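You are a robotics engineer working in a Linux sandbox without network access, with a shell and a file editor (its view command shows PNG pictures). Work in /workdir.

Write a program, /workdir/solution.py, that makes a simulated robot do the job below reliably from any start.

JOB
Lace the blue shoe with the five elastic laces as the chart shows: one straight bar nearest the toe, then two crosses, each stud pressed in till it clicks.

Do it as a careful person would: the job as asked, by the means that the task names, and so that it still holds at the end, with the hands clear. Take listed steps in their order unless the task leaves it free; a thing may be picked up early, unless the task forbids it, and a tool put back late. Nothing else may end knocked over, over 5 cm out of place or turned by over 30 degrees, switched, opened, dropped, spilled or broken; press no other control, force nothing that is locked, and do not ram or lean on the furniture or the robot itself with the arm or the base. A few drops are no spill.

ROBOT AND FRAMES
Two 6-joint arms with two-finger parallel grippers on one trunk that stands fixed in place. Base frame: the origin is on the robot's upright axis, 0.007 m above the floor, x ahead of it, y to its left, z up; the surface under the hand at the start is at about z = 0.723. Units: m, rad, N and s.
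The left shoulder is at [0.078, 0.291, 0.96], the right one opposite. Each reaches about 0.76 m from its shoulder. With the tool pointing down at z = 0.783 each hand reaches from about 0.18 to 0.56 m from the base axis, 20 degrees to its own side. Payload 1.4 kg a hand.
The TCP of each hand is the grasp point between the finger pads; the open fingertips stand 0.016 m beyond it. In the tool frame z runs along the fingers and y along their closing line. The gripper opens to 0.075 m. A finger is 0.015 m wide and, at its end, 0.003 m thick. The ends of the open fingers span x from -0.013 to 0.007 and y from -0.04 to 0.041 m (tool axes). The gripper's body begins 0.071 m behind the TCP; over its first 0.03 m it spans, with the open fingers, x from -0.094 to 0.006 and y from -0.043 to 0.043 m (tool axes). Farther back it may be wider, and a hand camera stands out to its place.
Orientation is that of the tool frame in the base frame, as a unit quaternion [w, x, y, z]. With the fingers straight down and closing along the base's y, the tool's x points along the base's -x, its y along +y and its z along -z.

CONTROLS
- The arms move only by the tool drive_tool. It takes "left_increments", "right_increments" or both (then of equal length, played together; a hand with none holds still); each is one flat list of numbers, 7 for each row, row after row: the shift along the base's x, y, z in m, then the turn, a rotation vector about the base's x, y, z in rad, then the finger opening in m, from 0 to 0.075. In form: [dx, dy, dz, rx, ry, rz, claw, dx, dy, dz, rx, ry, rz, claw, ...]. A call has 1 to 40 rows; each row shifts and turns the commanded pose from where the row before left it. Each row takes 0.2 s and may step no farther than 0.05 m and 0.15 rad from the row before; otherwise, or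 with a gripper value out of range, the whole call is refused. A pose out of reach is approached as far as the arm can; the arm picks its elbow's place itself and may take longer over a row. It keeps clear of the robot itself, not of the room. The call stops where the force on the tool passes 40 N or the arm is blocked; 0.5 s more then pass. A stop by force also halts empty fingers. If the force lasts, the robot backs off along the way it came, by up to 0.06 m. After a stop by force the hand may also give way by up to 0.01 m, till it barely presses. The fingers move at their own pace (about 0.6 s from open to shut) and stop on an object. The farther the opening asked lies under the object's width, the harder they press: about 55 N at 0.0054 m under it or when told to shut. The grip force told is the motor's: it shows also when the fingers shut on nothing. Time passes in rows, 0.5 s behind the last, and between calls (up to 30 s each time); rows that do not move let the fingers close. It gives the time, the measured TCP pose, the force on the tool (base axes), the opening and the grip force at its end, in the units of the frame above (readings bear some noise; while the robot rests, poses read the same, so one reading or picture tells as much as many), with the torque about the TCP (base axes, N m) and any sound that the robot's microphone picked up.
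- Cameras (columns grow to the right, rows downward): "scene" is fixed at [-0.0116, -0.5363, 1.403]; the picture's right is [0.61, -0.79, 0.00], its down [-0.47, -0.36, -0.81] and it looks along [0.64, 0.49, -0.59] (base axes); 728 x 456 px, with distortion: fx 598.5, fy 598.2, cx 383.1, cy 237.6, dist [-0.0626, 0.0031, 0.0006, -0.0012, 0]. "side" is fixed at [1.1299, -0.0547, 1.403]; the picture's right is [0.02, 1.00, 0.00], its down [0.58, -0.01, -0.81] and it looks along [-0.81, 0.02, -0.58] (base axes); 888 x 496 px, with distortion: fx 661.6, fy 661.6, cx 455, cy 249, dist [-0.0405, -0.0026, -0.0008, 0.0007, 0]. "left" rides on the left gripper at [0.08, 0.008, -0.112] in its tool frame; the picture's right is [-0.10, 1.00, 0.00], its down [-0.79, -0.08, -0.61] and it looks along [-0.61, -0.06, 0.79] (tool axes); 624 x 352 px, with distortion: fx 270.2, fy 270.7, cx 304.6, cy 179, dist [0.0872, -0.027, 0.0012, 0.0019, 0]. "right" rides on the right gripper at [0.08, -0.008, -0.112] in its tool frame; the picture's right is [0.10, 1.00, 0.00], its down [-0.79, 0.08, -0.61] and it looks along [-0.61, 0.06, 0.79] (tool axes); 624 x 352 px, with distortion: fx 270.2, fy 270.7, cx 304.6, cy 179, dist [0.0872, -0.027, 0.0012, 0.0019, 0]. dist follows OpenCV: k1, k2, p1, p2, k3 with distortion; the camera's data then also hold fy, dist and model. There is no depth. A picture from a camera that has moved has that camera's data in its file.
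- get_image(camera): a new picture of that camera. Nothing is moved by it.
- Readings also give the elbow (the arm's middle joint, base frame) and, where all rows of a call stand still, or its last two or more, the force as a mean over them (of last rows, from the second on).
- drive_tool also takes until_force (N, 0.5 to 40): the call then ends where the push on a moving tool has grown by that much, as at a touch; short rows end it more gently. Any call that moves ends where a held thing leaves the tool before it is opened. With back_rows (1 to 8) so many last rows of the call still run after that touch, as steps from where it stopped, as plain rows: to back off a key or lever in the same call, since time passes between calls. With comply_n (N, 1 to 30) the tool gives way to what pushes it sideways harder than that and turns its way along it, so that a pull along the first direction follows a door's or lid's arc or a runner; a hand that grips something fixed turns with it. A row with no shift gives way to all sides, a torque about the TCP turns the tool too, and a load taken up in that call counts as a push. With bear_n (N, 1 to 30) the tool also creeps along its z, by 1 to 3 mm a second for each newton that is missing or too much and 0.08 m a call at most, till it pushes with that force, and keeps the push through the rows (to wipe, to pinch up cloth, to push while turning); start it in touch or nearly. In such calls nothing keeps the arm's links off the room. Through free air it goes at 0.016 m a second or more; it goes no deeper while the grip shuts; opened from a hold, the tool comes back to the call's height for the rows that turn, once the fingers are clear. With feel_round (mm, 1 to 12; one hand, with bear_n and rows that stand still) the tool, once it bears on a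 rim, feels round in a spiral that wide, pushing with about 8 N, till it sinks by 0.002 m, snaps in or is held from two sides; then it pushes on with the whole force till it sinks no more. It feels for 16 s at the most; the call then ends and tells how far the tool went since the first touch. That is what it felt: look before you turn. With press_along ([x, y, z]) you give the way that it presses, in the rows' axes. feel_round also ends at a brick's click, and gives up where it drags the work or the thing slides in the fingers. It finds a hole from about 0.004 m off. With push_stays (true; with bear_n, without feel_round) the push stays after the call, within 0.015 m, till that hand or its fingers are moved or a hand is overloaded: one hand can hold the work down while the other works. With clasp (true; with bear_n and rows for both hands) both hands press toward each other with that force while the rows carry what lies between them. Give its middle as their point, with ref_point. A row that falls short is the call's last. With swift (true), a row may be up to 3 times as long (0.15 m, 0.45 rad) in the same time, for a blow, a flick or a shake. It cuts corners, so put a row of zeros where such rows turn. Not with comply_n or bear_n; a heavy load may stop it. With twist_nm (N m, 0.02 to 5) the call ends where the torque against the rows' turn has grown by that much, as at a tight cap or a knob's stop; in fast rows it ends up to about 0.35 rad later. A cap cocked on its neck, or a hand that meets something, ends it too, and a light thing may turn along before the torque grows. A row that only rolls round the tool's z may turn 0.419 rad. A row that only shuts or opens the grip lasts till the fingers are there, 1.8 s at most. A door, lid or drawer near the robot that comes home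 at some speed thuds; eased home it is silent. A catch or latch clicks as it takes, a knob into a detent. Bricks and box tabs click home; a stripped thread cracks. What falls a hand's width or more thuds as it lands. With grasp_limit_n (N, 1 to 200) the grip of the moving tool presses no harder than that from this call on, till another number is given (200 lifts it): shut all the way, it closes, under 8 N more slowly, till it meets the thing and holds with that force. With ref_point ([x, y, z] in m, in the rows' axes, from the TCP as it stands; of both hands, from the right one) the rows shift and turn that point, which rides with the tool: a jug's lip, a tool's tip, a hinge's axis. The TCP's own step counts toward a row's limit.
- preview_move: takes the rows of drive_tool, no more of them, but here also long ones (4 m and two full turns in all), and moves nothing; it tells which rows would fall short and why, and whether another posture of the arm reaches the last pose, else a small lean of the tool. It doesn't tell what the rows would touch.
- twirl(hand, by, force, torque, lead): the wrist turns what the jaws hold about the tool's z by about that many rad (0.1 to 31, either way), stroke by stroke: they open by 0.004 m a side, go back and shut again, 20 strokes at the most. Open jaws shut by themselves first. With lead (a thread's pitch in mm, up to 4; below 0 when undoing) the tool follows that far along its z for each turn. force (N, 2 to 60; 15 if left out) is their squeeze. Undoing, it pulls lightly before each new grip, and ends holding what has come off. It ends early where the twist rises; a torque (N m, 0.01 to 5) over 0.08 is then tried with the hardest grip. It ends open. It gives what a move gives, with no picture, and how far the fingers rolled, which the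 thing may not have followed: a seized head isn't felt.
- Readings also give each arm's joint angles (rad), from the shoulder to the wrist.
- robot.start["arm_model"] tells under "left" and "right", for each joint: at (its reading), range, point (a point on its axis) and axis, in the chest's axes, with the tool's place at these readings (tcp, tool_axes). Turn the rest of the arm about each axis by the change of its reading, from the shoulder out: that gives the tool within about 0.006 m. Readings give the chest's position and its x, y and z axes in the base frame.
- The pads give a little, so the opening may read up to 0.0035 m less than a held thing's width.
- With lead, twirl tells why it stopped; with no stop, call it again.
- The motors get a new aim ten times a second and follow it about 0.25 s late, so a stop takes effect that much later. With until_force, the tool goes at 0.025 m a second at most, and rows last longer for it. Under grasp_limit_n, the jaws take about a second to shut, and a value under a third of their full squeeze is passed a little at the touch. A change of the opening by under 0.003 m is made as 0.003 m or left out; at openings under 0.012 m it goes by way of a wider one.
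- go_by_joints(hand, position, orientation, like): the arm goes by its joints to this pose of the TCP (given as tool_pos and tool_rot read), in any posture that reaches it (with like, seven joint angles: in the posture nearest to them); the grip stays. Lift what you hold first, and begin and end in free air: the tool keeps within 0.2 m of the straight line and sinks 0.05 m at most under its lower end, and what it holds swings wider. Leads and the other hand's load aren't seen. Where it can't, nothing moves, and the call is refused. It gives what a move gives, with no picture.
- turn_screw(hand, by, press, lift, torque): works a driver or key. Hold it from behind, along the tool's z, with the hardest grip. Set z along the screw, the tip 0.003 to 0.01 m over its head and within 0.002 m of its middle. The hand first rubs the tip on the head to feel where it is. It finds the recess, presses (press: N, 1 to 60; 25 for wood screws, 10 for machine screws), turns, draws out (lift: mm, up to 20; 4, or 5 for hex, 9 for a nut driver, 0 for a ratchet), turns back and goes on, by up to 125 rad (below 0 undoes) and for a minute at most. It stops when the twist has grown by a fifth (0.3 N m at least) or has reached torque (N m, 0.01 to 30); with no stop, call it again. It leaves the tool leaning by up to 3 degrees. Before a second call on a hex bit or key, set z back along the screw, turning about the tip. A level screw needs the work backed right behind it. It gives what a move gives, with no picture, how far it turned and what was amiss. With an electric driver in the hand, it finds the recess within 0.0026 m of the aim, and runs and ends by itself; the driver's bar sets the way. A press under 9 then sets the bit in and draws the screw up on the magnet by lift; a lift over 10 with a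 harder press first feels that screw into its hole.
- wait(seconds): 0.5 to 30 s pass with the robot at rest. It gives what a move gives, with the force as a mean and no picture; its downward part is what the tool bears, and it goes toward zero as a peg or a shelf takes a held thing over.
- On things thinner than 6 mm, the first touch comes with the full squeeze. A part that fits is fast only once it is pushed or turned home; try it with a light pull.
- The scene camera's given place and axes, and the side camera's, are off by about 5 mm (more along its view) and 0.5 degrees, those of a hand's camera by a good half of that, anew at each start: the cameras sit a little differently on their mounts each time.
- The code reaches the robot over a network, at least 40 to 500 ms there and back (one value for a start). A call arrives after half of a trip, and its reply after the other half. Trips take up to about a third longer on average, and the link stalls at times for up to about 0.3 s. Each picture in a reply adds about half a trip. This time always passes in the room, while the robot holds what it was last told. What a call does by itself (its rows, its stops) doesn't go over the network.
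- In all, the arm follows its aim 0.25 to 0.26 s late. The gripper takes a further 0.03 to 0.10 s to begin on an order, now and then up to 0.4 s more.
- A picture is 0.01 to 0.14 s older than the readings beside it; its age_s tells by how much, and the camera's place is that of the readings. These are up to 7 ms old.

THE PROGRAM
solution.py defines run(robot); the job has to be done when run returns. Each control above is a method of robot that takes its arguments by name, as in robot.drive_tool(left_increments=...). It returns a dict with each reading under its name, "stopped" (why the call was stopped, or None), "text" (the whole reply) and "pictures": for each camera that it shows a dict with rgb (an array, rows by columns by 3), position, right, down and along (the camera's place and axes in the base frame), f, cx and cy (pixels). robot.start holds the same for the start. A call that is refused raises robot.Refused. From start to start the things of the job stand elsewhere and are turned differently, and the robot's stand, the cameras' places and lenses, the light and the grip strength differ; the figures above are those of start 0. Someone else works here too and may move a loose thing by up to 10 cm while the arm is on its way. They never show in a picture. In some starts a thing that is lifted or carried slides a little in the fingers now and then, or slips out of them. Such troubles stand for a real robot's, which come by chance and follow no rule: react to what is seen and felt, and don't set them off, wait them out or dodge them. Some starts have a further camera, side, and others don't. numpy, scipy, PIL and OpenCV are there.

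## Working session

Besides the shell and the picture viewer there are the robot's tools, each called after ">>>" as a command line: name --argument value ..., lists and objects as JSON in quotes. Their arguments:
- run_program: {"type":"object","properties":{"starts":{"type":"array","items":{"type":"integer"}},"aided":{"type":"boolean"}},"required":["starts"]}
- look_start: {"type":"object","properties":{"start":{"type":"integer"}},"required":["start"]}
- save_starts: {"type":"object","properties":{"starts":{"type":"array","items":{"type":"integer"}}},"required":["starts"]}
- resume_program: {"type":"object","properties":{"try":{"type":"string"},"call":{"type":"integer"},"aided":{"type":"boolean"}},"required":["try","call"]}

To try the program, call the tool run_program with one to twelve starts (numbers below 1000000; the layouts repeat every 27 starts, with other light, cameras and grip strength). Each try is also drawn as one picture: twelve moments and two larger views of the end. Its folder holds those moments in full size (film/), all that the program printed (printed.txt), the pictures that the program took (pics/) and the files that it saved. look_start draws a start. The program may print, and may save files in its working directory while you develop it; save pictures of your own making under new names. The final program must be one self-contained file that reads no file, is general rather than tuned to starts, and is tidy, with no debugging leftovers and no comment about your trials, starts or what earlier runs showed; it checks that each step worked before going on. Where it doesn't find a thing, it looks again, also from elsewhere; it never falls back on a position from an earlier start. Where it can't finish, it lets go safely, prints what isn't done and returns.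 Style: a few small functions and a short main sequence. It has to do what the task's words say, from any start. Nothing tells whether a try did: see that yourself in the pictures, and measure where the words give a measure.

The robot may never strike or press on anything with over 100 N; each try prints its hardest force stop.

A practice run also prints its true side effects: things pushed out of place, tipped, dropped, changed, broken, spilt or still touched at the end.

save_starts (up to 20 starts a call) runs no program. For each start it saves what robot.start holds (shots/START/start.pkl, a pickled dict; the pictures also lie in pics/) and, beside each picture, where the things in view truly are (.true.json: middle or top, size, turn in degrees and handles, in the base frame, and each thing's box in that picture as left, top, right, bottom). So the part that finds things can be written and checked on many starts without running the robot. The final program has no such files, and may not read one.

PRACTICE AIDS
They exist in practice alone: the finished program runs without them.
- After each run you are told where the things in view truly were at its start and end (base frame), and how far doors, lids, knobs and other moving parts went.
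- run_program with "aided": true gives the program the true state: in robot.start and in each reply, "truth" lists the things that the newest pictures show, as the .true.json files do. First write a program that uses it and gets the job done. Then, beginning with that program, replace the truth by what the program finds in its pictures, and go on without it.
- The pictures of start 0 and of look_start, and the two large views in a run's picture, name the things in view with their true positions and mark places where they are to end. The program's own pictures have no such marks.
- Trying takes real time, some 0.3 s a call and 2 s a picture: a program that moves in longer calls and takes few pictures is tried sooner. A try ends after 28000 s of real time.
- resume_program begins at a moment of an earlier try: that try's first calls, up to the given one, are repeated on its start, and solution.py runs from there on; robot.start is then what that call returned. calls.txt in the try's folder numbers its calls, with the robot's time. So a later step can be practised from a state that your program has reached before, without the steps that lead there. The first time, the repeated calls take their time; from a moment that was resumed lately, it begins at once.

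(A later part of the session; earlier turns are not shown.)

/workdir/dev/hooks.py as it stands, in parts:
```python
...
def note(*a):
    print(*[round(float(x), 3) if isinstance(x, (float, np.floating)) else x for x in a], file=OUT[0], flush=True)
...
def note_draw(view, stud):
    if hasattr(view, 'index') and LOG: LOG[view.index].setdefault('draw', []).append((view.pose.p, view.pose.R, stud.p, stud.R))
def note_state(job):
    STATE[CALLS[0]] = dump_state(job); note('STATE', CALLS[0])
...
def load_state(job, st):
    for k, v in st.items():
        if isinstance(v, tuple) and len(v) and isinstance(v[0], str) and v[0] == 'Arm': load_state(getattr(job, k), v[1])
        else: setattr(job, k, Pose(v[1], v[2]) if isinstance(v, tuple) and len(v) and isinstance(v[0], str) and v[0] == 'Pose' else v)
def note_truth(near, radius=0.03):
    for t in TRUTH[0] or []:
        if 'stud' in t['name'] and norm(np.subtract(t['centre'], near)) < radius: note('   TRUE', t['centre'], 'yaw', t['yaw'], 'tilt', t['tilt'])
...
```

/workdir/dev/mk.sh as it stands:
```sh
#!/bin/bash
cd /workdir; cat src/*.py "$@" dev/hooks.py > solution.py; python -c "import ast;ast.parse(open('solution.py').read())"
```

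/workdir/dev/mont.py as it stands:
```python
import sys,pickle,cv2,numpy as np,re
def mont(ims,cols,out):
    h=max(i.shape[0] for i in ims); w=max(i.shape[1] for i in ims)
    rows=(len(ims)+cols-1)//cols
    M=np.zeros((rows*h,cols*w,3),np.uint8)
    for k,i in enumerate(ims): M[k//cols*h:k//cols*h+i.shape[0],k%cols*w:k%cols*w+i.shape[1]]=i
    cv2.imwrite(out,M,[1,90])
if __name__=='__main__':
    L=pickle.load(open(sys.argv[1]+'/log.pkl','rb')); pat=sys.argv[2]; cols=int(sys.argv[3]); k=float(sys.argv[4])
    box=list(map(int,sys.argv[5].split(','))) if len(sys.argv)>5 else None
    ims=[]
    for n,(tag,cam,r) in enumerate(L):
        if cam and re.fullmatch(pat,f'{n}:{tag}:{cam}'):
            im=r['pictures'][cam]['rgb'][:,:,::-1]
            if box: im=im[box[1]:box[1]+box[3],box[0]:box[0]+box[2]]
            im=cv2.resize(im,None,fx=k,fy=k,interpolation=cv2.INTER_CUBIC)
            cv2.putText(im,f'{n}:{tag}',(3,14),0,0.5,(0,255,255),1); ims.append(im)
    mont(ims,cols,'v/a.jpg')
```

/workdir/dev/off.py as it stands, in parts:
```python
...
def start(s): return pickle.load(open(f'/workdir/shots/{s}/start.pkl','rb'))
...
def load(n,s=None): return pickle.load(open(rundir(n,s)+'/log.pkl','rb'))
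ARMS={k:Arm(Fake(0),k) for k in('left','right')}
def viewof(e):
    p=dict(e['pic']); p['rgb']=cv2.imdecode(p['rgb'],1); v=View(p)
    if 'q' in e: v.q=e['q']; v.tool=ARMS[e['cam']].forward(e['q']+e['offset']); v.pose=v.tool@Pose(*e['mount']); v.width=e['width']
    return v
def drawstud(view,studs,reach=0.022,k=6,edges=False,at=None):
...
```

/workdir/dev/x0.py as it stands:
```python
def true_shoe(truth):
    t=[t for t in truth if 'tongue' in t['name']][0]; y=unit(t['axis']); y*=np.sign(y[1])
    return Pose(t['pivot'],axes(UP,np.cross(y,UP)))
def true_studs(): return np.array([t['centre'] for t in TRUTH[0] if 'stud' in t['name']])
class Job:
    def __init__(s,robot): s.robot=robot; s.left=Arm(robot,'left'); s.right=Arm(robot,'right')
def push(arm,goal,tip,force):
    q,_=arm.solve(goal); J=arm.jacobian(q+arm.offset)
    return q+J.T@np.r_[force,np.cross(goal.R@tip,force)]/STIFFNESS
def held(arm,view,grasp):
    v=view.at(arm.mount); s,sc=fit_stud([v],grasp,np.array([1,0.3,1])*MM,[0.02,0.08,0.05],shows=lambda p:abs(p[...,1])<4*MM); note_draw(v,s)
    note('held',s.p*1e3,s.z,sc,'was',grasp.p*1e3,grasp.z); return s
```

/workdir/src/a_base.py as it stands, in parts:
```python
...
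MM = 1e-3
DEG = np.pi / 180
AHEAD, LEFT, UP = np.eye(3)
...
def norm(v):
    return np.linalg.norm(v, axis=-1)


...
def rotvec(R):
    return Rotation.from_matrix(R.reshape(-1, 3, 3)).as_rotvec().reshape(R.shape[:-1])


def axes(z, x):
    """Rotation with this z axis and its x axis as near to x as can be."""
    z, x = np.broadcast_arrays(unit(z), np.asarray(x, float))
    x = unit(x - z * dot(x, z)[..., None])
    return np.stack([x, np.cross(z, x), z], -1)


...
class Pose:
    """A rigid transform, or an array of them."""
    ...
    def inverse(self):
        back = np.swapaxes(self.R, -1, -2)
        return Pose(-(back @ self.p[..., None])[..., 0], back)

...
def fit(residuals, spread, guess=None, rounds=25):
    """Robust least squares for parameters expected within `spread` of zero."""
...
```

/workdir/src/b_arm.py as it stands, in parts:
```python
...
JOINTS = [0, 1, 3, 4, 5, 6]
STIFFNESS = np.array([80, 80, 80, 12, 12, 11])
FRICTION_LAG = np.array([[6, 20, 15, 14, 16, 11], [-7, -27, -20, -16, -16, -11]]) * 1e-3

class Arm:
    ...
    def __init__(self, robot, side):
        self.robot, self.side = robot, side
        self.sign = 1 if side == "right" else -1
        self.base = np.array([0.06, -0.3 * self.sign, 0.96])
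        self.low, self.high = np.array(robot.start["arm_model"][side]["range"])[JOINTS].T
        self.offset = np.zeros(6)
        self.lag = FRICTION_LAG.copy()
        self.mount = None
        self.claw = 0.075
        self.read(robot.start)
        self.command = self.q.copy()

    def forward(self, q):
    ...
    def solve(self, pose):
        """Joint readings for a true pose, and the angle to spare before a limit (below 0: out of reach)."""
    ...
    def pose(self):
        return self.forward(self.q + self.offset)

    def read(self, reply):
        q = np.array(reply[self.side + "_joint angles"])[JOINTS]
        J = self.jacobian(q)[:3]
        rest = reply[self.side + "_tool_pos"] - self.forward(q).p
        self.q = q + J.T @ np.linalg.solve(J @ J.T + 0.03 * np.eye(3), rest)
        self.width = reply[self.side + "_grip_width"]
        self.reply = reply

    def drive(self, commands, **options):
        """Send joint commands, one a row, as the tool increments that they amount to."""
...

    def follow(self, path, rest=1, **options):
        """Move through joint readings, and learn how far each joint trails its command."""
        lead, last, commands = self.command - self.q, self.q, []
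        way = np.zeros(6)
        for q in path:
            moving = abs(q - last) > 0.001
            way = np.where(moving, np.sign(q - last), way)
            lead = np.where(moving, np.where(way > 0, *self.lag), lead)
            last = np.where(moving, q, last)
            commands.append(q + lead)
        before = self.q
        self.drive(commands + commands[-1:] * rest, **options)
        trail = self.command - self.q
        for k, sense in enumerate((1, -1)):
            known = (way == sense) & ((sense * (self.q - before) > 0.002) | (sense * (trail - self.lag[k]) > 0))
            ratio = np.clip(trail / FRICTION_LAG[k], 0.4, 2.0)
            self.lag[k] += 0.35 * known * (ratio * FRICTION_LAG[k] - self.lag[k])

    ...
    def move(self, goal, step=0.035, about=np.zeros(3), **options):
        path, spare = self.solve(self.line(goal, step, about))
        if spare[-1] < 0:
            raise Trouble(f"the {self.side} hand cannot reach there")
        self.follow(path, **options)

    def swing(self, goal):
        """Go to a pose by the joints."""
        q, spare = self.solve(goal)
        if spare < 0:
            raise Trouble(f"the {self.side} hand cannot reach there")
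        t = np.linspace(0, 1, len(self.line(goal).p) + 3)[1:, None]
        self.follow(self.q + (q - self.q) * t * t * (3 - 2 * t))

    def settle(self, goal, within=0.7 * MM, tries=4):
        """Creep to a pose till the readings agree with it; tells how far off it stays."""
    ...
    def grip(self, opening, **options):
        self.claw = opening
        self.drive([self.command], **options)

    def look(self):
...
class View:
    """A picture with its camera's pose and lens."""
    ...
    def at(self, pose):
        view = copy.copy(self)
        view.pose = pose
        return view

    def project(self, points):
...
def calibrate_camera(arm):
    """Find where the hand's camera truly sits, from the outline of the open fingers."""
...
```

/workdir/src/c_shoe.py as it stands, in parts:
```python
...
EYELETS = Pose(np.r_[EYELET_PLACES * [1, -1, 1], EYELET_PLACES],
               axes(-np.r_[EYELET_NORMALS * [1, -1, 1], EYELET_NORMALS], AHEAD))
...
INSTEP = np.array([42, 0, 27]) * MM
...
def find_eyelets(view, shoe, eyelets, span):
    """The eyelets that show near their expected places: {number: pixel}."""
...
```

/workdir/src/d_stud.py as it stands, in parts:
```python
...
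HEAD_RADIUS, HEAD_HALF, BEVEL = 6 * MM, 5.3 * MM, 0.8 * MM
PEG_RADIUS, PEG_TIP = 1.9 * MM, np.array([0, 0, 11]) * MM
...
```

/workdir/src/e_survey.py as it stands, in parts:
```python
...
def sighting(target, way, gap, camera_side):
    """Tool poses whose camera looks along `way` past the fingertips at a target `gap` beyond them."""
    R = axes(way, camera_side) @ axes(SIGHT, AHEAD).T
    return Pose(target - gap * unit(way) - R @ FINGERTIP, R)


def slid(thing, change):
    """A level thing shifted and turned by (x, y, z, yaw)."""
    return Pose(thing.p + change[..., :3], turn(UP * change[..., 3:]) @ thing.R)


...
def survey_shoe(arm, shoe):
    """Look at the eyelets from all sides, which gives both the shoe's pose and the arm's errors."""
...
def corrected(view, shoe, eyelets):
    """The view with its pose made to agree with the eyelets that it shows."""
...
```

View /workdir/v/a.jpg

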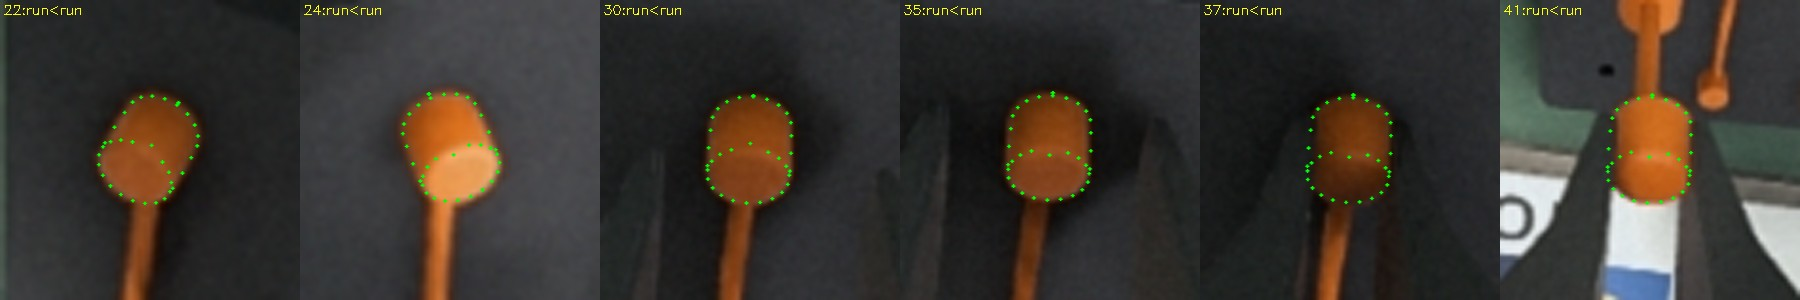

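```bash
cd /workdir && cat > dev/st.py <<'E'
# usage: st.py run[:start] call  -> prints python defining SAVED
import sys,pickle,glob,base64
a=sys.argv[1].split(':'); d=glob.glob(f'/workdir/runs/{int(a[0]):03d}_*'+(f'start{a[1]}' if len(a)>1 else ''))[0]
st=pickle.load(open(d+'/log.pkl','rb'))['state'][int(sys.argv[2])]
print("import base64,pickle\nSAVED=pickle.loads(base64.b64decode(%r))"%base64.b64encode(pickle.dumps(st)))
E
cat > dev/x2.py <<'E'
def run(robot):
    job=Job(robot); a=job.right
    shoe=true_shoe(robot.start['truth'])
    a.swing(Pose([0.33,-0.14,0.88],axes([0.2,0,-1],-AHEAD))); calibrate_camera(a)
    a.swing(Pose([0.36,-0.25,0.93],axes([0.2,0,-1],-AHEAD)))
    job.shoe=shoe=survey_shoe(a,shoe); note_state(job)
    a.swing(sighting(shoe(INSTEP), shoe.R @ [0.7, 0, -1], 55 * MM, -shoe.x)); q0=a.q.copy()
    for j in range(6):
        for s in (1,-1):
            e=np.eye(6)[j]*s
            a.follow([q0-0.02*e,q0-0.04*e,q0-0.04*e,q0-0.04*e,q0-0.02*e,q0-0.005*e,q0]); v=a.look()
            f=find_eyelets(v,shoe,range(10),15); d=np.array(list(f.values()))-v.project(shoe(EYELETS.p[list(f)]))
            sens=(v.at(a.forward(a.q+a.offset+np.eye(6)[j]*1e-3)@a.mount).project(shoe(EYELETS.p[list(f)]))-v.project(shoe(EYELETS.p[list(f)]))).mean(0)
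            note('J',j+1,s,len(f),np.median(d,0),'px/mrad',sens)
E
dev/mk.sh dev/x0.py dev/x2.py
```

```text
(no output)
```

>>> run_program --starts '[7,1]' --aided true

```text
start 7: the program ran to its end; ended at 67 s after 44 calls; force stops 0; side effects: none; picture: runs/012_start7/film.png
truly, at the start (base frame, m): orange elastic lace middle [0.585, -0.032, 0.756]; lace stud middle [0.554, -0.028, 0.756], turned -98.0 degrees; lace stud middle [0.616, -0.037, 0.756], turned 82.0 degrees; orange elastic lace middle [0.579, -0.074, 0.756]; lace stud middle [0.548, -0.069, 0.756], turned -98.0 degrees; lace stud middle [0.61, -0.078, 0.756], turned 82.0 degrees; orange elastic lace middle [0.573, -0.115, 0.756]; lace stud middle [0.542, -0.111, 0.756], turned -98.0 degrees; lace stud middle [0.604, -0.12, 0.756], turned 82.0 degrees; orange elastic lace middle [0.567, -0.157, 0.756]; lace stud middle [0.536, -0.152, 0.756], turned -98.0 degrees; lace stud middle [0.598, -0.161, 0.756], turned 82.0 degrees; orange elastic lace middle [0.561, -0.199, 0.756]; lace stud middle [0.53, -0.194, 0.756], turned -98.0 degrees; lace stud middle [0.592, -0.203, 0.756], turned 82.0 degrees; blue shoe tongue middle [0.456, -0.444, 0.84], turned to -6.5 degrees (shut -43.0, open 0.0)
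truly, at the end (base frame, m): orange elastic lace middle [0.585, -0.032, 0.756]; lace stud middle [0.554, -0.028, 0.756], turned -98.0 degrees; lace stud middle [0.616, -0.037, 0.756], turned 82.0 degrees; orange elastic lace middle [0.579, -0.074, 0.756]; lace stud middle [0.548, -0.069, 0.756], turned -98.0 degrees; lace stud middle [0.61, -0.078, 0.756], turned 82.0 degrees; orange elastic lace middle [0.573, -0.115, 0.756]; lace stud middle [0.542, -0.111, 0.756], turned -98.0 degrees; lace stud middle [0.604, -0.12, 0.756], turned 82.0 degrees; orange elastic lace middle [0.567, -0.157, 0.756]; lace stud middle [0.536, -0.152, 0.756], turned -98.0 degrees; lace stud middle [0.598, -0.161, 0.756], turned 82.0 degrees; orange elastic lace middle [0.561, -0.199, 0.756]; lace stud middle [0.53, -0.194, 0.756], turned -98.0 degrees; lace stud middle [0.592, -0.203, 0.756], turned 82.0 degrees; blue shoe tongue middle [0.456, -0.444, 0.84], turned to -6.5 degrees (shut -43.0, open 0.0)
truly, parts that move: blue shoe tongue turns from -43 (shut) to 0 (open) degrees: -6.5 at the start, -6.5 to -6.5 on the way, -6.5 at the end

start 1: the program ran to its end; ended at 61 s after 44 calls; force stops 0; side effects: none; picture: runs/012_start1/film.png
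truly, at the start (base frame, m): orange elastic lace middle [0.642, 0.134, 0.744]; lace stud middle [0.613, 0.146, 0.744], turned -112.0 degrees; lace stud middle [0.671, 0.122, 0.744], turned 68.0 degrees; orange elastic lace middle [0.626, 0.095, 0.744]; lace stud middle [0.597, 0.107, 0.744], turned -112.0 degrees; lace stud middle [0.655, 0.083, 0.744], turned 68.0 degrees; orange elastic lace middle [0.61, 0.056, 0.744]; lace stud middle [0.582, 0.068, 0.744], turned -112.0 degrees; lace stud middle [0.639, 0.045, 0.744], turned 68.0 degrees; orange elastic lace middle [0.594, 0.017, 0.744]; lace stud middle [0.566, 0.029, 0.744], turned -112.0 degrees; lace stud middle [0.623, 0.006, 0.744], turned 68.0 degrees; orange elastic lace middle [0.579, -0.021, 0.744]; lace stud middle [0.55, -0.01, 0.744], turned -112.0 degrees; lace stud middle [0.607, -0.033, 0.744], turned 68.0 degrees; blue shoe tongue middle [0.504, -0.329, 0.828], turned to -6.5 degrees (shut -43.0, open 0.0)
truly, at the end (base frame, m): orange elastic lace middle [0.642, 0.134, 0.744]; lace stud middle [0.613, 0.146, 0.744], turned -112.0 degrees; lace stud middle [0.671, 0.122, 0.744], turned 68.0 degrees; orange elastic lace middle [0.626, 0.095, 0.744]; lace stud middle [0.597, 0.107, 0.744], turned -112.0 degrees; lace stud middle [0.655, 0.083, 0.744], turned 68.0 degrees; orange elastic lace middle [0.61, 0.056, 0.744]; lace stud middle [0.582, 0.068, 0.744], turned -112.0 degrees; lace stud middle [0.639, 0.045, 0.744], turned 68.0 degrees; orange elastic lace middle [0.594, 0.017, 0.744]; lace stud middle [0.566, 0.029, 0.744], turned -112.0 degrees; lace stud middle [0.623, 0.006, 0.744], turned 68.0 degrees; orange elastic lace middle [0.579, -0.021, 0.744]; lace stud middle [0.55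, -0.01, 0.744], turned -112.0 degrees; lace stud middle [0.607, -0.033, 0.744], turned 68.0 degrees; blue shoe tongue middle [0.504, -0.329, 0.828], turned to -6.5 degrees (shut -43.0, open 0.0)
truly, parts that move: blue shoe tongue turns from -43 (shut) to 0 (open) degrees: -6.5 at the start, -6.5 to -6.5 on the way, -6.5 at the end
```

```bash
cd /workdir; for d in runs/012*; do grep -E "^J|camera" $d/out.txt | cut -c1-160; grep calibrated $d/out.txt | tail -1; done
```

```text
camera right [ 0.54  0.96  2.37 -4.68 -0.97  2.79] 0.921
J 1 1 9 [1.91 1.08] px/mrad [-0.58 -0.03]
J 1 -1 9 [-0.93  0.11] px/mrad [-0.58 -0.03]
J 2 1 9 [-2.12 -0.17] px/mrad [-0.02  0.46]
J 2 -1 9 [-0.53  1.01] px/mrad [-0.01  0.46]
J 3 1 10 [-2.28 -0.98] px/mrad [-0.03  0.56]
J 3 -1 10 [2.51 2.3 ] px/mrad [-0.03  0.57]
J 4 1 10 [-2.03 -0.08] px/mrad [-0.02  0.35]
J 4 -1 10 [-0.79  1.17] px/mrad [-0.02  0.34]
J 5 1 10 [0.76 1.48] px/mrad [0.31 0.02]
J 5 -1 10 [-0.74  1.03] px/mrad [0.31 0.02]
J 6 1 10 [1.9  1.35] px/mrad [-0.02 -0.  ]
J 6 -1 10 [-2.44  1.22] px/mrad [-0.02 -0.  ]
calibrated right [ -0.   -24.06  25.24 -26.63  25.61  -3.99  -0.11  -0.23   0.23  17.17] 66 1.046
camera right [ 0.1  -0.76  0.42 -1.1  -4.17 -0.36] 0.905
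J 1 1 10 [1.33 0.49] px/mrad [-0.54 -0.13]
J 1 -1 10 [-0.57 -0.51] px/mrad [-0.54 -0.13]
J 2 1 10 [-2.08 -0.75] px/mrad [-0.05  0.44]
J 2 -1 10 [-0.03  0.2 ] px/mrad [-0.05  0.44]
J 3 1 10 [-0.36  0.46] px/mrad [-0.12  0.56]
J 3 -1 10 [0.46 0.46] px/mrad [-0.12  0.55]
J 4 1 10 [-0.47  0.18] px/mrad [-0.11  0.33]
J 4 -1 10 [0.77 0.64] px/mrad [-0.11  0.33]
J 5 1 10 [-1.6  -1.12] px/mrad [0.29 0.07]
J 5 -1 10 [1.4  0.49] px/mrad [0.3  0.07]
J 6 1 10 [-0.49  0.16] px/mrad [-0.02 -0.  ]
J 6 -1 10 [-1.83  0.47] px/mrad [-0.02 -0.  ]
calibrated right [ -0.    -6.47  21.47 -77.13  45.65  12.07   0.    -0.59  -1.43  19.93] 67 0.814
```

```bash
cd /workdir && cat > /tmp/t2.py <<'E'
exec(open('/workdir/dev/off.py').read())
for s in (7,1):
    D=load(12,s); st=list(D['state'].values())[0]; shoe=Pose(*st['shoe'][1:]); a=ARMS['right']; mount=Pose(*st['right'][1]['mount'][1:]); off=st['right'][1]['offset']
    S=[]
    for e in D['log'][1:]:
        v=viewof(e); v.pose=a.forward(e['q']+off)@mount; f=find_eyelets(v,shoe,range(10),15)
        m=[m for m in D['mov'] if m['call']<e['call']][-1]
        raw=View(dict(e['pic'],rgb=v.rgb)).pose; m0=a.forward(e['q']).inverse()@raw
        S.append((v,EYELETS.p[list(f)],np.array(list(f.values())),m['command']-m['q']))
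        if s==7: print(e['call'],(S[-1][3]*1e3).round(),np.median(S[-1][2]-v.project(shoe(S[-1][1])),0), (m0.p*1e3), rotvec(m0.R@mount.R.T)*1e3)
    for name,g in [('none',lambda l:0*l),('sign',np.sign),('lin',lambda l:l/FRICTION_LAG[0])]:
        def res(x): return np.vstack([v.at(a.forward(v.q+x[:6]+x[10:16]*g(l))@mount).project(slid(shoe,x[6:10])(P))-px for v,P,px,l in S])
        x=fit(lambda x:res(x)/0.5,[0.002,0.02,0.02,0.03,0.03,0.03,0.05,0.05,0.03,0.3]+[0.005]*6,rounds=60)
        print(s,name,x*1e3,np.median(norm(res(x))))
E
python /tmp/t2.py
```

```text
5 [ -3.  25. -26.  17. -16. -14.] [-0.8   0.11] [  81.3    -7.26 -113.04] [ 0.74  4.29 -2.03]
7 [ -6. -20.  18. -20. -20.  16.] [ 0.66 -0.31] [  81.25   -7.21 -113.  ] [-0.13  3.1  -1.02]
9 [  5. -24. -22.  16.  15.  15.] [ 1.53 -0.69] [  81.34   -7.29 -112.83] [2.6  4.62 0.79]
11 [  7.  25. -20.  13.  21. -12.] [-0.25 -0.62] [  81.37   -7.56 -112.81] [ 1.45  3.78 -1.61]
13 [ -6. -22.  16. -17. -14. -13.] [-0.59 -0.02] [  81.28   -7.7  -112.99] [-0.25  2.79 -3.37]
15 [  7.  20. -20.  16.  26. -13.] [-0.19 -0.06] [  81.22   -7.4  -113.06] [ 1.8  4.1 -0.9]
17 [ -4.  20. -19.  13. -14. -13.] [-0.36 -0.72] [  81.2    -7.63 -112.86] [ 1.15  3.86 -4.15]
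19 [ -6.  22. -15.  12. -20.  11.] [ 1.37 -0.39] [  81.35   -7.04 -112.96] [ 2.72  5.04 -0.78]
22 [  7. -28.  10.  -8.  15.  12.] [1.33 0.49] [  81.43   -7.33 -112.8 ] [ 2.31  3.78 -0.33]
24 [ -5.  13.  -4.  -0. -11.  -8.] [-0.57 -0.51] [  81.35   -7.3  -113.08] [ 2.19  4.03 -1.03]
26 [ -4.  19.  12. -11.  15.   8.] [-2.08 -0.75] [  81.28   -7.21 -113.07] [ 2.47  4.84 -2.11]
28 [ -5. -30. -13.   7. -14.  -7.] [-0.03  0.2 ] [  81.47   -7.43 -112.86] [1.49 4.91 0.33]
30 [ -4. -28.  14.  -8. -12.  11.] [-0.36  0.46] [  81.67   -7.49 -112.81] [ 2.07  4.74 -1.52]
32 [  4. -30. -13.   4.  16.  10.] [0.46 0.46] [  81.44   -7.4  -113.16] [ 2.08  4.62 -1.68]
34 [ -4. -29. -14.  13. -12.   9.] [-0.47  0.18] [  81.47   -7.27 -112.85] [ 0.93  4.58 -0.5 ]
36 [  2. -30.  -7. -10.  13.   8.] [0.77 0.64] [  81.42   -7.52 -112.81] [ 2.48  3.54 -0.72]
38 [ -3. -29.  19.   1.  18.   7.] [-1.6  -1.12] [  81.34   -7.4  -113.02] [ 2.01  3.49 -0.79]
40 [  2. -29.  11.  -9. -17.   6.] [1.4  0.49] [  81.36   -7.46 -112.8 ] [ 0.31  3.68 -0.53]
42 [ -3. -29. -15.   7. -12.  11.] [-0.49  0.16] [  81.5    -7.25 -112.98] [ 1.08  4.62 -1.17]
44 [ -2. -29. -13.  -6.  14. -10.] [-1.83  0.47] [  81.43   -7.53 -112.85] [ 1.17  4.58 -1.68]
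7 none [ -0.     1.84  17.08 -73.26  44.99  14.13  -0.61   0.36  -1.93  -2.66   0.     0.     0.     0.     0.     0.  ] 0.891736811944198
7 sign [ -0.     1.41  10.84 -67.95  44.17  15.15  -0.27   0.58  -0.08  -2.15  -2.04  -0.73  -0.4   -0.54  -2.03  -3.21] 0.5353385108278046
7 lin [ -0.     1.57   6.09 -61.21  44.62  13.22  -0.76   0.54   0.95   0.09  -2.95  -0.56  -0.68  -1.11  -2.83  -4.98] 0.5264738136656756
1 none [ -0.   -12.4   12.59 -12.78  25.44   1.89  -1.02   0.15  -1.16  -7.7    0.     0.     0.     0.     0.     0.  ] 1.5498633036269913
1 sign [  0.    -2.47   5.17 -14.3   24.43  -3.39   0.1    0.37  -2.93  -1.26  -2.62  -1.53  -0.6   -1.1   -2.22  -3.57] 0.4552117994238806
1 lin [ -0.    -1.73  -4.26  -1.98  23.44 -10.26  -0.62   0.29  -0.97   6.76  -3.05  -1.19  -0.63  -1.34  -3.43  -4.74] 0.5985963691421372
```

```bash
cd /workdir && python - <<'E'
s=open('src/b_arm.py').read()
s=s.replace("FRICTION_LAG = np.array([[6, 20, 15, 14, 16, 11], [-7, -27, -20, -16, -16, -11]]) * 1e-3","FRICTION_LAG = np.array([[7, 22, 14, 12, 19, 14], [-7, -29, -18, -14, -16, -14]]) * 1e-3\nGEAR_PLAY = np.array([2.3, 1, 0.5, 0.8, 2.1, 3.3]) * 1e-3")
s=s.replace("""        self.read(robot.start)
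        self.command = self.q.copy()
""","""        self.command = np.array(robot.start[side + "_joint angles"])[JOINTS]
        self.read(robot.start)
""")
s=s.replace("""        self.q = q + J.T @ np.linalg.solve(J @ J.T + 0.03 * np.eye(3), rest)
""","""        q += J.T @ np.linalg.solve(J @ J.T + 0.03 * np.eye(3), rest)
        self.q = q - np.clip(self.command - q, -GEAR_PLAY, GEAR_PLAY)
""")
s=s.replace("""        before = self.q
        self.drive(commands + commands[-1:] * rest, **options)""","""        before, (*commands, end) = self.q, commands
        easing = [end + (commands[-1] - end) * left for left in (0.4, 0.18, 0.07, 0, 0)]
        self.drive(commands[1:] + easing, **options)""").replace("self.q, []\n        way","self.q, [self.command]\n        way").replace("path, rest=1, **options","path, **options")
open('src/b_arm.py','w').write(s)
E
cat > dev/x3.py <<'E'
def tipoff(a,hole,g): 
    s=a.pose@g; return hole.inverse()(s(PEG_TIP))*1e3, (s.z@hole.R)[:2]/DEG
def run(robot):
    job=Job(robot); load_state(job,SAVED); a=job.right; shoe=job.shoe; g=job.grasp; a.lag=FRICTION_LAG.copy()
    opts=[]
    for e,p in ((0,5),(5,0)):
        E=shoe@EYELETS[e]; seat=Pose(E.p-E.z*HEAD_HALF,axes(E.z,shoe(EYELETS.p[p])-E.p)); opts.append((a.solve(seat@g.inverse())[1],e,seat))
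    note([o[:2] for o in opts]); _,e,seat=max(opts,key=lambda o:o[0]); hole=shoe@EYELETS[e]
    T=seat@g.inverse()
    a.swing(T+(UP*0.1+seat.x*0.045)); a.look()
    a.move(T+(UP*0.055+seat.x*0.04),step=0.01); a.look(); note_truth(a.pose.p,0.09)
    a.move(T+(UP*0.03+seat.x*0.015),step=0.008); a.look(); note_truth(a.pose.p,0.09)
    a.settle(T+-seat.z*0.012); v=corrected(a.look(),shoe,range(10)); note_truth(a.pose.p,0.09); note_draw(v,v.tool@g)
    held(a,v,g); err=v.tool.p-a.pose.p; T=T+-err; hole=hole+-err
    a.settle(T+-seat.z*0.007); v=corrected(a.look(),shoe,range(10)); note(tipoff(a,hole,g))
    job.T=T; job.hole=hole; note_state(job)
    for f in (0,2,4,6,9,12,16,20,24,28):
        c=push(a,T,g(PEG_TIP),seat.z*f); a.drive(list(np.linspace(a.command,c,5)[1:])); note('F',f,*tipoff(a,hole,g))
    a.look(); note_truth(a.pose.p,0.09); robot.get_image(camera='scene'); robot.get_image(camera='side')
    a.drive(list(np.linspace(a.command,a.q,8)[1:])); note(tipoff(a,hole,g))
    a.grip(0.018); a.look(); note_truth(a.pose.p,0.09)
    a.move(a.pose+-a.pose.z*0.03,step=0.008); a.grip(0.075); a.look(); note_truth(a.pose.p,0.12)
    note_state(job)
E
python dev/st.py 11 41 > /tmp/st.py; dev/mk.sh dev/x0.py /tmp/st.py dev/x3.py
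```

```text
(no output)
```

>>> resume_program --try "011_start7" --call 41 --aided true

```text
start 7: the program ran to its end; ended at 107 s after 32 calls; force stops 0; side effects: none; picture: runs/013_start7/film.png
truly, at the start (base frame, m): orange elastic lace middle [0.585, -0.032, 0.756]; lace stud middle [0.554, -0.028, 0.756], turned -98.0 degrees; lace stud middle [0.616, -0.037, 0.756], turned 82.0 degrees; orange elastic lace middle [0.579, -0.074, 0.756]; lace stud middle [0.548, -0.069, 0.756], turned -98.0 degrees; lace stud middle [0.61, -0.078, 0.756], turned 82.0 degrees; orange elastic lace middle [0.573, -0.115, 0.756]; lace stud middle [0.542, -0.111, 0.756], turned -98.0 degrees; lace stud middle [0.604, -0.12, 0.756], turned 82.0 degrees; orange elastic lace middle [0.567, -0.157, 0.756]; lace stud middle [0.536, -0.152, 0.756], turned -98.0 degrees; lace stud middle [0.598, -0.161, 0.756], turned 82.0 degrees; orange elastic lace middle [0.561, -0.199, 0.756]; lace stud middle [0.53, -0.194, 0.756], turned -98.0 degrees; lace stud middle [0.592, -0.203, 0.756], turned 82.0 degrees; blue shoe tongue middle [0.456, -0.444, 0.84], turned to -6.5 degrees (shut -43.0, open 0.0)
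truly, at the end (base frame, m): orange elastic lace middle [0.585, -0.032, 0.756]; lace stud middle [0.554, -0.028, 0.756], turned -98.0 degrees; lace stud middle [0.616, -0.037, 0.756], turned 82.0 degrees; orange elastic lace middle [0.579, -0.074, 0.756]; lace stud middle [0.549, -0.069, 0.756], turned -98.0 degrees; lace stud middle [0.61, -0.078, 0.756], turned 82.0 degrees; orange elastic lace middle [0.573, -0.115, 0.756]; lace stud middle [0.543, -0.111, 0.756], turned -98.0 degrees; lace stud middle [0.604, -0.12, 0.756], turned 82.0 degrees; orange elastic lace middle [0.567, -0.157, 0.756]; lace stud middle [0.537, -0.152, 0.756], turned -98.0 degrees; lace stud middle [0.598, -0.161, 0.756], turned 82.0 degrees; orange elastic lace middle [0.4, -0.439, 0.831]; lace stud middle [0.414, -0.413, 0.834], turned 168.0 degrees; lace stud middle [0.382, -0.464, 0.825], turned -140.0 degrees; blue shoe tongue middle [0.456, -0.444, 0.84], turned to -6.5 degrees (shut -43.0, open 0.0)
truly, parts that move: blue shoe tongue turns from -43 (shut) to 0 (open) degrees: -6.5 at the start, -6.5 to -6.5 on the way, -6.5 at the end
```

```bash
cd /workdir && cat runs/013*/out.txt | cut -c1-200; python dev/show.py 13 right zoom 4
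```

```text
[(np.float64(0.04520783144416196), 0), (np.float64(0.5398504510749462), 5)]
  [1] r t=67.0 lag [ -6 -20  16 -14  14   9] F [6.1, -1.2, 1.6] w 0.01 51.3  
  [3] r t=70.1 lag [  6  16  14 -11  20  14] F [-1.0, -1.0, 2.5] w 0.01 51.3  
   TRUE [0.404, -0.451, 0.893] yaw 169.0 tilt 23
   TRUE [0.402, -0.465, 0.842] yaw -26.0 tilt 96
  [5] r t=73.0 lag [  8  14  15 -14  21  11] F [0.0, -1.5, 2.5] w 0.01 51.1  
   TRUE [0.409, -0.427, 0.865] yaw 169.0 tilt 23
   TRUE [0.397, -0.464, 0.832] yaw -24.0 tilt 102
  [7] r t=75.6 lag [  9  16  15 -12  22  11] F [-0.3, -1.6, 2.8] w 0.01 50.7  
settle [-0.05 -0.02  0.68] [-2.03  2.13 -0.33 -1.32 -2.55  1.51]
corrected [5, 6, 7, 8, 9] [ 0.25 -1.19  0.47 -0.57 12.08  2.04]
   TRUE [0.409, -0.411, 0.846] yaw 168.0 tilt 23
   TRUE [0.387, -0.462, 0.828] yaw -117.0 tilt 106
held [ 1.98  0.16 14.58] [0.31 0.02 0.95] 0.46 was [ 1.5  -0.03 14.9 ] [0.31 0.02 0.95]
  [9] r t=77.8 lag [ 13  16  14 -12  26  13] F [0.1, -1.3, 2.6] w 0.01 50.9  
settle [-0.77 -0.28  0.72] [-5.28  0.58  0.56 -1.46 -5.73 -1.9 ]
  [10] r t=79.4 lag [11 15 13 10 23 12] F [-1.6, -0.8, 2.1] w 0.01 50.9  
settle [ 0.04 -1.22  0.53] [-0.97  1.2   1.07  1.7  -0.84 -0.01]
  [11] r t=81.1 lag [  9 -22 -17  -9  20  12] F [-0.7, -1.1, -4.1] w 0.01 51.2  
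settle [-0.61  2.1  -1.29] [ 1.26 -4.5  -0.54 -3.08  2.56  0.02]
  [12] r t=82.8 lag [ -3  12 -16  10 -11  10] F [-5.6, 1.1, 0.3] w 0.01 50.6  
settle [ 0.03 -0.72  1.37] [-3.94  4.87 -1.69  1.26 -5.37  2.07]
corrected [6, 7, 8, 9] [ 2.17  0.67 -0.01 -0.2   3.51  4.5 ]
(array([-0.88,  0.24,  0.  ]), array([-0.22, -0.24]))
STATE 13
  [14] r t=84.5 lag [ -1  16   1 -20  -3  -2] F [-2.5, 0.6, 1.7] w 0.01 50.9  
F 0 [-0.32  0.57  0.87] [-0.12  0.12]
  [15] r t=86.0 lag [  0  21   6 -20 -10  -9] F [-3.5, 0.4, 3.3] w 0.01 51.1  
F 2 [0.23 2.38 1.43] [-0.02  0.46]
  [16] r t=87.5 lag [ -3  25   9 -18 -16  -9] F [-3.7, 1.3, 4.7] w 0.01 51.4  
F 4 [0.24 2.29 1.97] [-0.04  0.66]
  [17] r t=89.0 lag [  0  31  12 -17 -18  -9] F [-3.7, 1.3, 7.1] w 0.01 51.2  
F 6 [0.15 3.46 2.41] [-0.04  0.72]
  [18] r t=90.4 lag [ -1  36  17 -16 -21  -8] F [-4.3, 1.9, 7.8] w 0.01 51.3  
F 9 [0.06 3.38 3.62] [-0.09  0.72]
  [19] r t=92.0 lag [ -3  44  22 -15 -26  -8] F [-3.4, 1.3, 9.7] w 0.01 51.0  
F 12 [-0.03  3.38  4.27] [-0.13  0.82]
  [20] r t=93.5 lag [ -4  49  27  -8 -31  -7] F [-3.0, 1.7, 12.3] w 0.01 51.3  ['heard: snap']
F 16 [-0.2   3.39  6.74] [-0.15  0.85]
  [21] r t=94.9 lag [ -5  62  33 -10 -33  -7] F [-4.1, 2.3, 15.9] w 0.01 51.4  
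F 20 [-0.29  2.83  6.92] [-0.16  0.74]
  [22] r t=96.4 lag [ -7  76  38 -10 -37  -7] F [-6.3, 3.4, 19.4] w 0.01 50.7  
F 24 [-0.34  2.79  7.13] [-0.13  0.71]
  [23] r t=97.9 lag [ -8  88  45 -12 -41  -6] F [-6.5, 5.5, 21.1] w 0.01 50.9  
F 28 [-0.51  2.82  7.49] [-0.2   0.71]
   TRUE [0.414, -0.413, 0.834] yaw 168.0 tilt 24
   TRUE [0.381, -0.464, 0.825] yaw -139.0 tilt 94
  [27] r t=100.8 lag [-2  3  0  3 -5  0] F [-3.7, 1.8, 1.1] w 0.01 51.1  
(array([0.92, 3.46, 6.69]), array([0.09, 1.  ]))
  [28] r t=101.8 lag [-1  3 -1  2 -5  6] F [0.0, -0.3, 1.3] w 0.018 0.2  
   TRUE [0.414, -0.413, 0.834] yaw 168.0 tilt 24
   TRUE [0.382, -0.464, 0.825] yaw -140.0 tilt 94
  [30] r t=104.6 lag [  7 -26 -17  18  16  12] F [-0.6, -0.7, -4.3] w 0.018 0.0  
  [31] r t=106.3 lag [ 14 -28 -18  19  22  18] F [-0.7, -0.5, -0.3] w 0.075 0.0  
   TRUE [0.414, -0.413, 0.834] yaw 168.0 tilt 24
   TRUE [0.382, -0.464, 0.825] yaw -140.0 tilt 94
STATE 32
8
```

View /workdir/v/a.jpg

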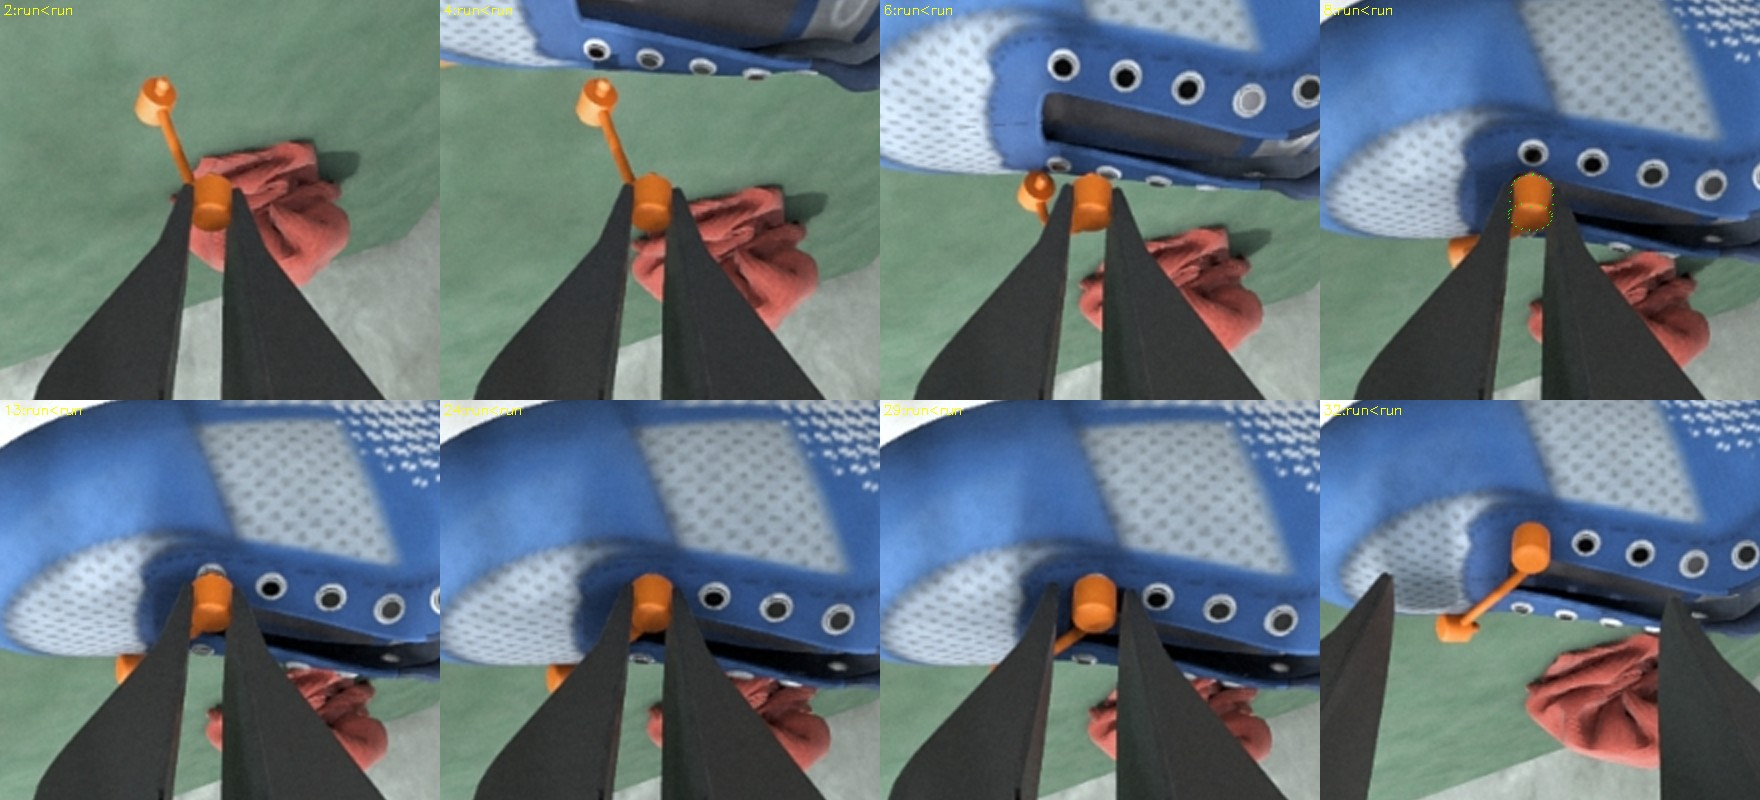

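```bash
cd /workdir && cat > /tmp/t3.py <<'E'
exec(open('/workdir/dev/off.py').read()); exec(open('/workdir/dev/x0.py').read())
D=load(13); ims=[]
sh=true_shoe(D['log'][-1]['truth'] if any('tongue' in t['name'] for t in D['log'][-1]['truth']) else json.load(open('shots/7/pics/000_scene.true.json'))['things'])
print(sh.p,sh.x, sh.inverse()(np.array([[0.414,-0.413,0.834],[0.382,-0.464,0.825]]))*1e3)
for t in D['log'][-1]['truth']: print(t)
for e in D['log']:
    if e['cam'] in('scene','side'): ims.append(drawstud(viewof(e),[],reach=0.08,at=np.array([0.40,-0.44,0.83]),k=5.1))
ims.append(cv2.resize(viewof(D['log'][-1]).rgb[90:190,240:360,::-1].astype(np.uint8),None,fx=5,fy=5,interpolation=2))
mont(ims,3,'v/a.jpg')
E
python /tmp/t3.py; ls runs/013_start7 runs/013_start7/film
```

```text
[ 0.4  -0.43  0.82] [ 0.98 -0.19  0.  ] [[  6.8   22.71  16.  ]
 [-14.91 -33.45   7.  ]]
{'name': 'orange elastic lace', 'centre': [0.585, -0.032, 0.756], 'corners': [[0.612, -0.036, 0.756], [0.612, -0.036, 0.756], [0.558, -0.028, 0.756], [0.558, -0.028, 0.756]], 'top_z': 0.756}
{'name': 'lace stud', 'centre': [0.554, -0.028, 0.756], 'size': [0.012, 0.012, 0.016], 'yaw': -98.0, 'tilt': 0, 'foot_top_z': [0.748, 0.764]}
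{'name': 'lace stud', 'centre': [0.616, -0.037, 0.756], 'size': [0.012, 0.012, 0.016], 'yaw': 82.0, 'tilt': 0, 'foot_top_z': [0.748, 0.764]}
{'name': 'orange elastic lace', 'centre': [0.579, -0.074, 0.756], 'corners': [[0.606, -0.078, 0.756], [0.606, -0.078, 0.756], [0.552, -0.07, 0.756], [0.552, -0.07, 0.756]], 'top_z': 0.756}
{'name': 'lace stud', 'centre': [0.549, -0.069, 0.756], 'size': [0.012, 0.012, 0.016], 'yaw': -98.0, 'tilt': 0, 'foot_top_z': [0.748, 0.764]}
{'name': 'lace stud', 'centre': [0.61, -0.078, 0.756], 'size': [0.012, 0.012, 0.016], 'yaw': 82.0, 'tilt': 0, 'foot_top_z': [0.748, 0.764]}
{'name': 'orange elastic lace', 'centre': [0.573, -0.115, 0.756], 'corners': [[0.6, -0.119, 0.756], [0.6, -0.119, 0.756], [0.546, -0.111, 0.756], [0.546, -0.111, 0.756]], 'top_z': 0.756}
{'name': 'lace stud', 'centre': [0.543, -0.111, 0.756], 'size': [0.012, 0.012, 0.016], 'yaw': -98.0, 'tilt': 0, 'foot_top_z': [0.748, 0.764]}
{'name': 'lace stud', 'centre': [0.604, -0.12, 0.756], 'size': [0.012, 0.012, 0.016], 'yaw': 82.0, 'tilt': 0, 'foot_top_z': [0.748, 0.764]}
{'name': 'orange elastic lace', 'centre': [0.567, -0.157, 0.756], 'corners': [[0.594, -0.161, 0.756], [0.594, -0.161, 0.756], [0.54, -0.153, 0.756], [0.54, -0.153, 0.756]], 'top_z': 0.756}
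{'name': 'lace stud', 'centre': [0.537, -0.152, 0.756], 'size': [0.012, 0.012, 0.016], 'yaw': -98.0, 'tilt': 0, 'foot_top_z': [0.748, 0.764]}
{'name': 'lace stud', 'centre': [0.598, -0.161, 0.756], 'size': [0.012, 0.012, 0.016], 'yaw': 82.0, 'tilt': 0, 'foot_top_z': [0.748, 0.764]}
{'name': 'orange elastic lace', 'centre': [0.4, -0.439, 0.831], 'corners': [[0.413, -0.416, 0.835], [0.413, -0.416, 0.835], [0.383, -0.461, 0.826], [0.383, -0.461, 0.826]], 'top_z': 0.836}
{'name': 'lace stud', 'centre': [0.414, -0.413, 0.834], 'size': [0.012, 0.012, 0.016], 'yaw': 168.0, 'tilt': 24, 'foot_top_z': [0.823, 0.845]}
{'name': 'lace stud', 'centre': [0.382, -0.464, 0.825], 'size': [0.012, 0.012, 0.016], 'yaw': -140.0, 'tilt': 94, 'foot_top_z': [0.817, 0.832]}
{'name': 'blue shoe tongue', 'centre': [0.456, -0.444, 0.84], 'moves': 'turns', 'axis': [-0.19, -0.98, 0.0], 'pivot': [0.403, -0.434, 0.818], 'now': -6.5, 'shut_open': [-43.0, 0.0]}
runs/013_start7:
calls.txt
film
film.png
log.pkl
out.txt
pics
printed.txt
solution.py

runs/013_start7/film:
00_0s.png
01_11s.png
02_18s.png
03_33s.png
04_44s.png
05_51s.png
06_67s.png
07_73s.png
08_85s.png
09_96s.png
10_98s.png
11_107s.png
```

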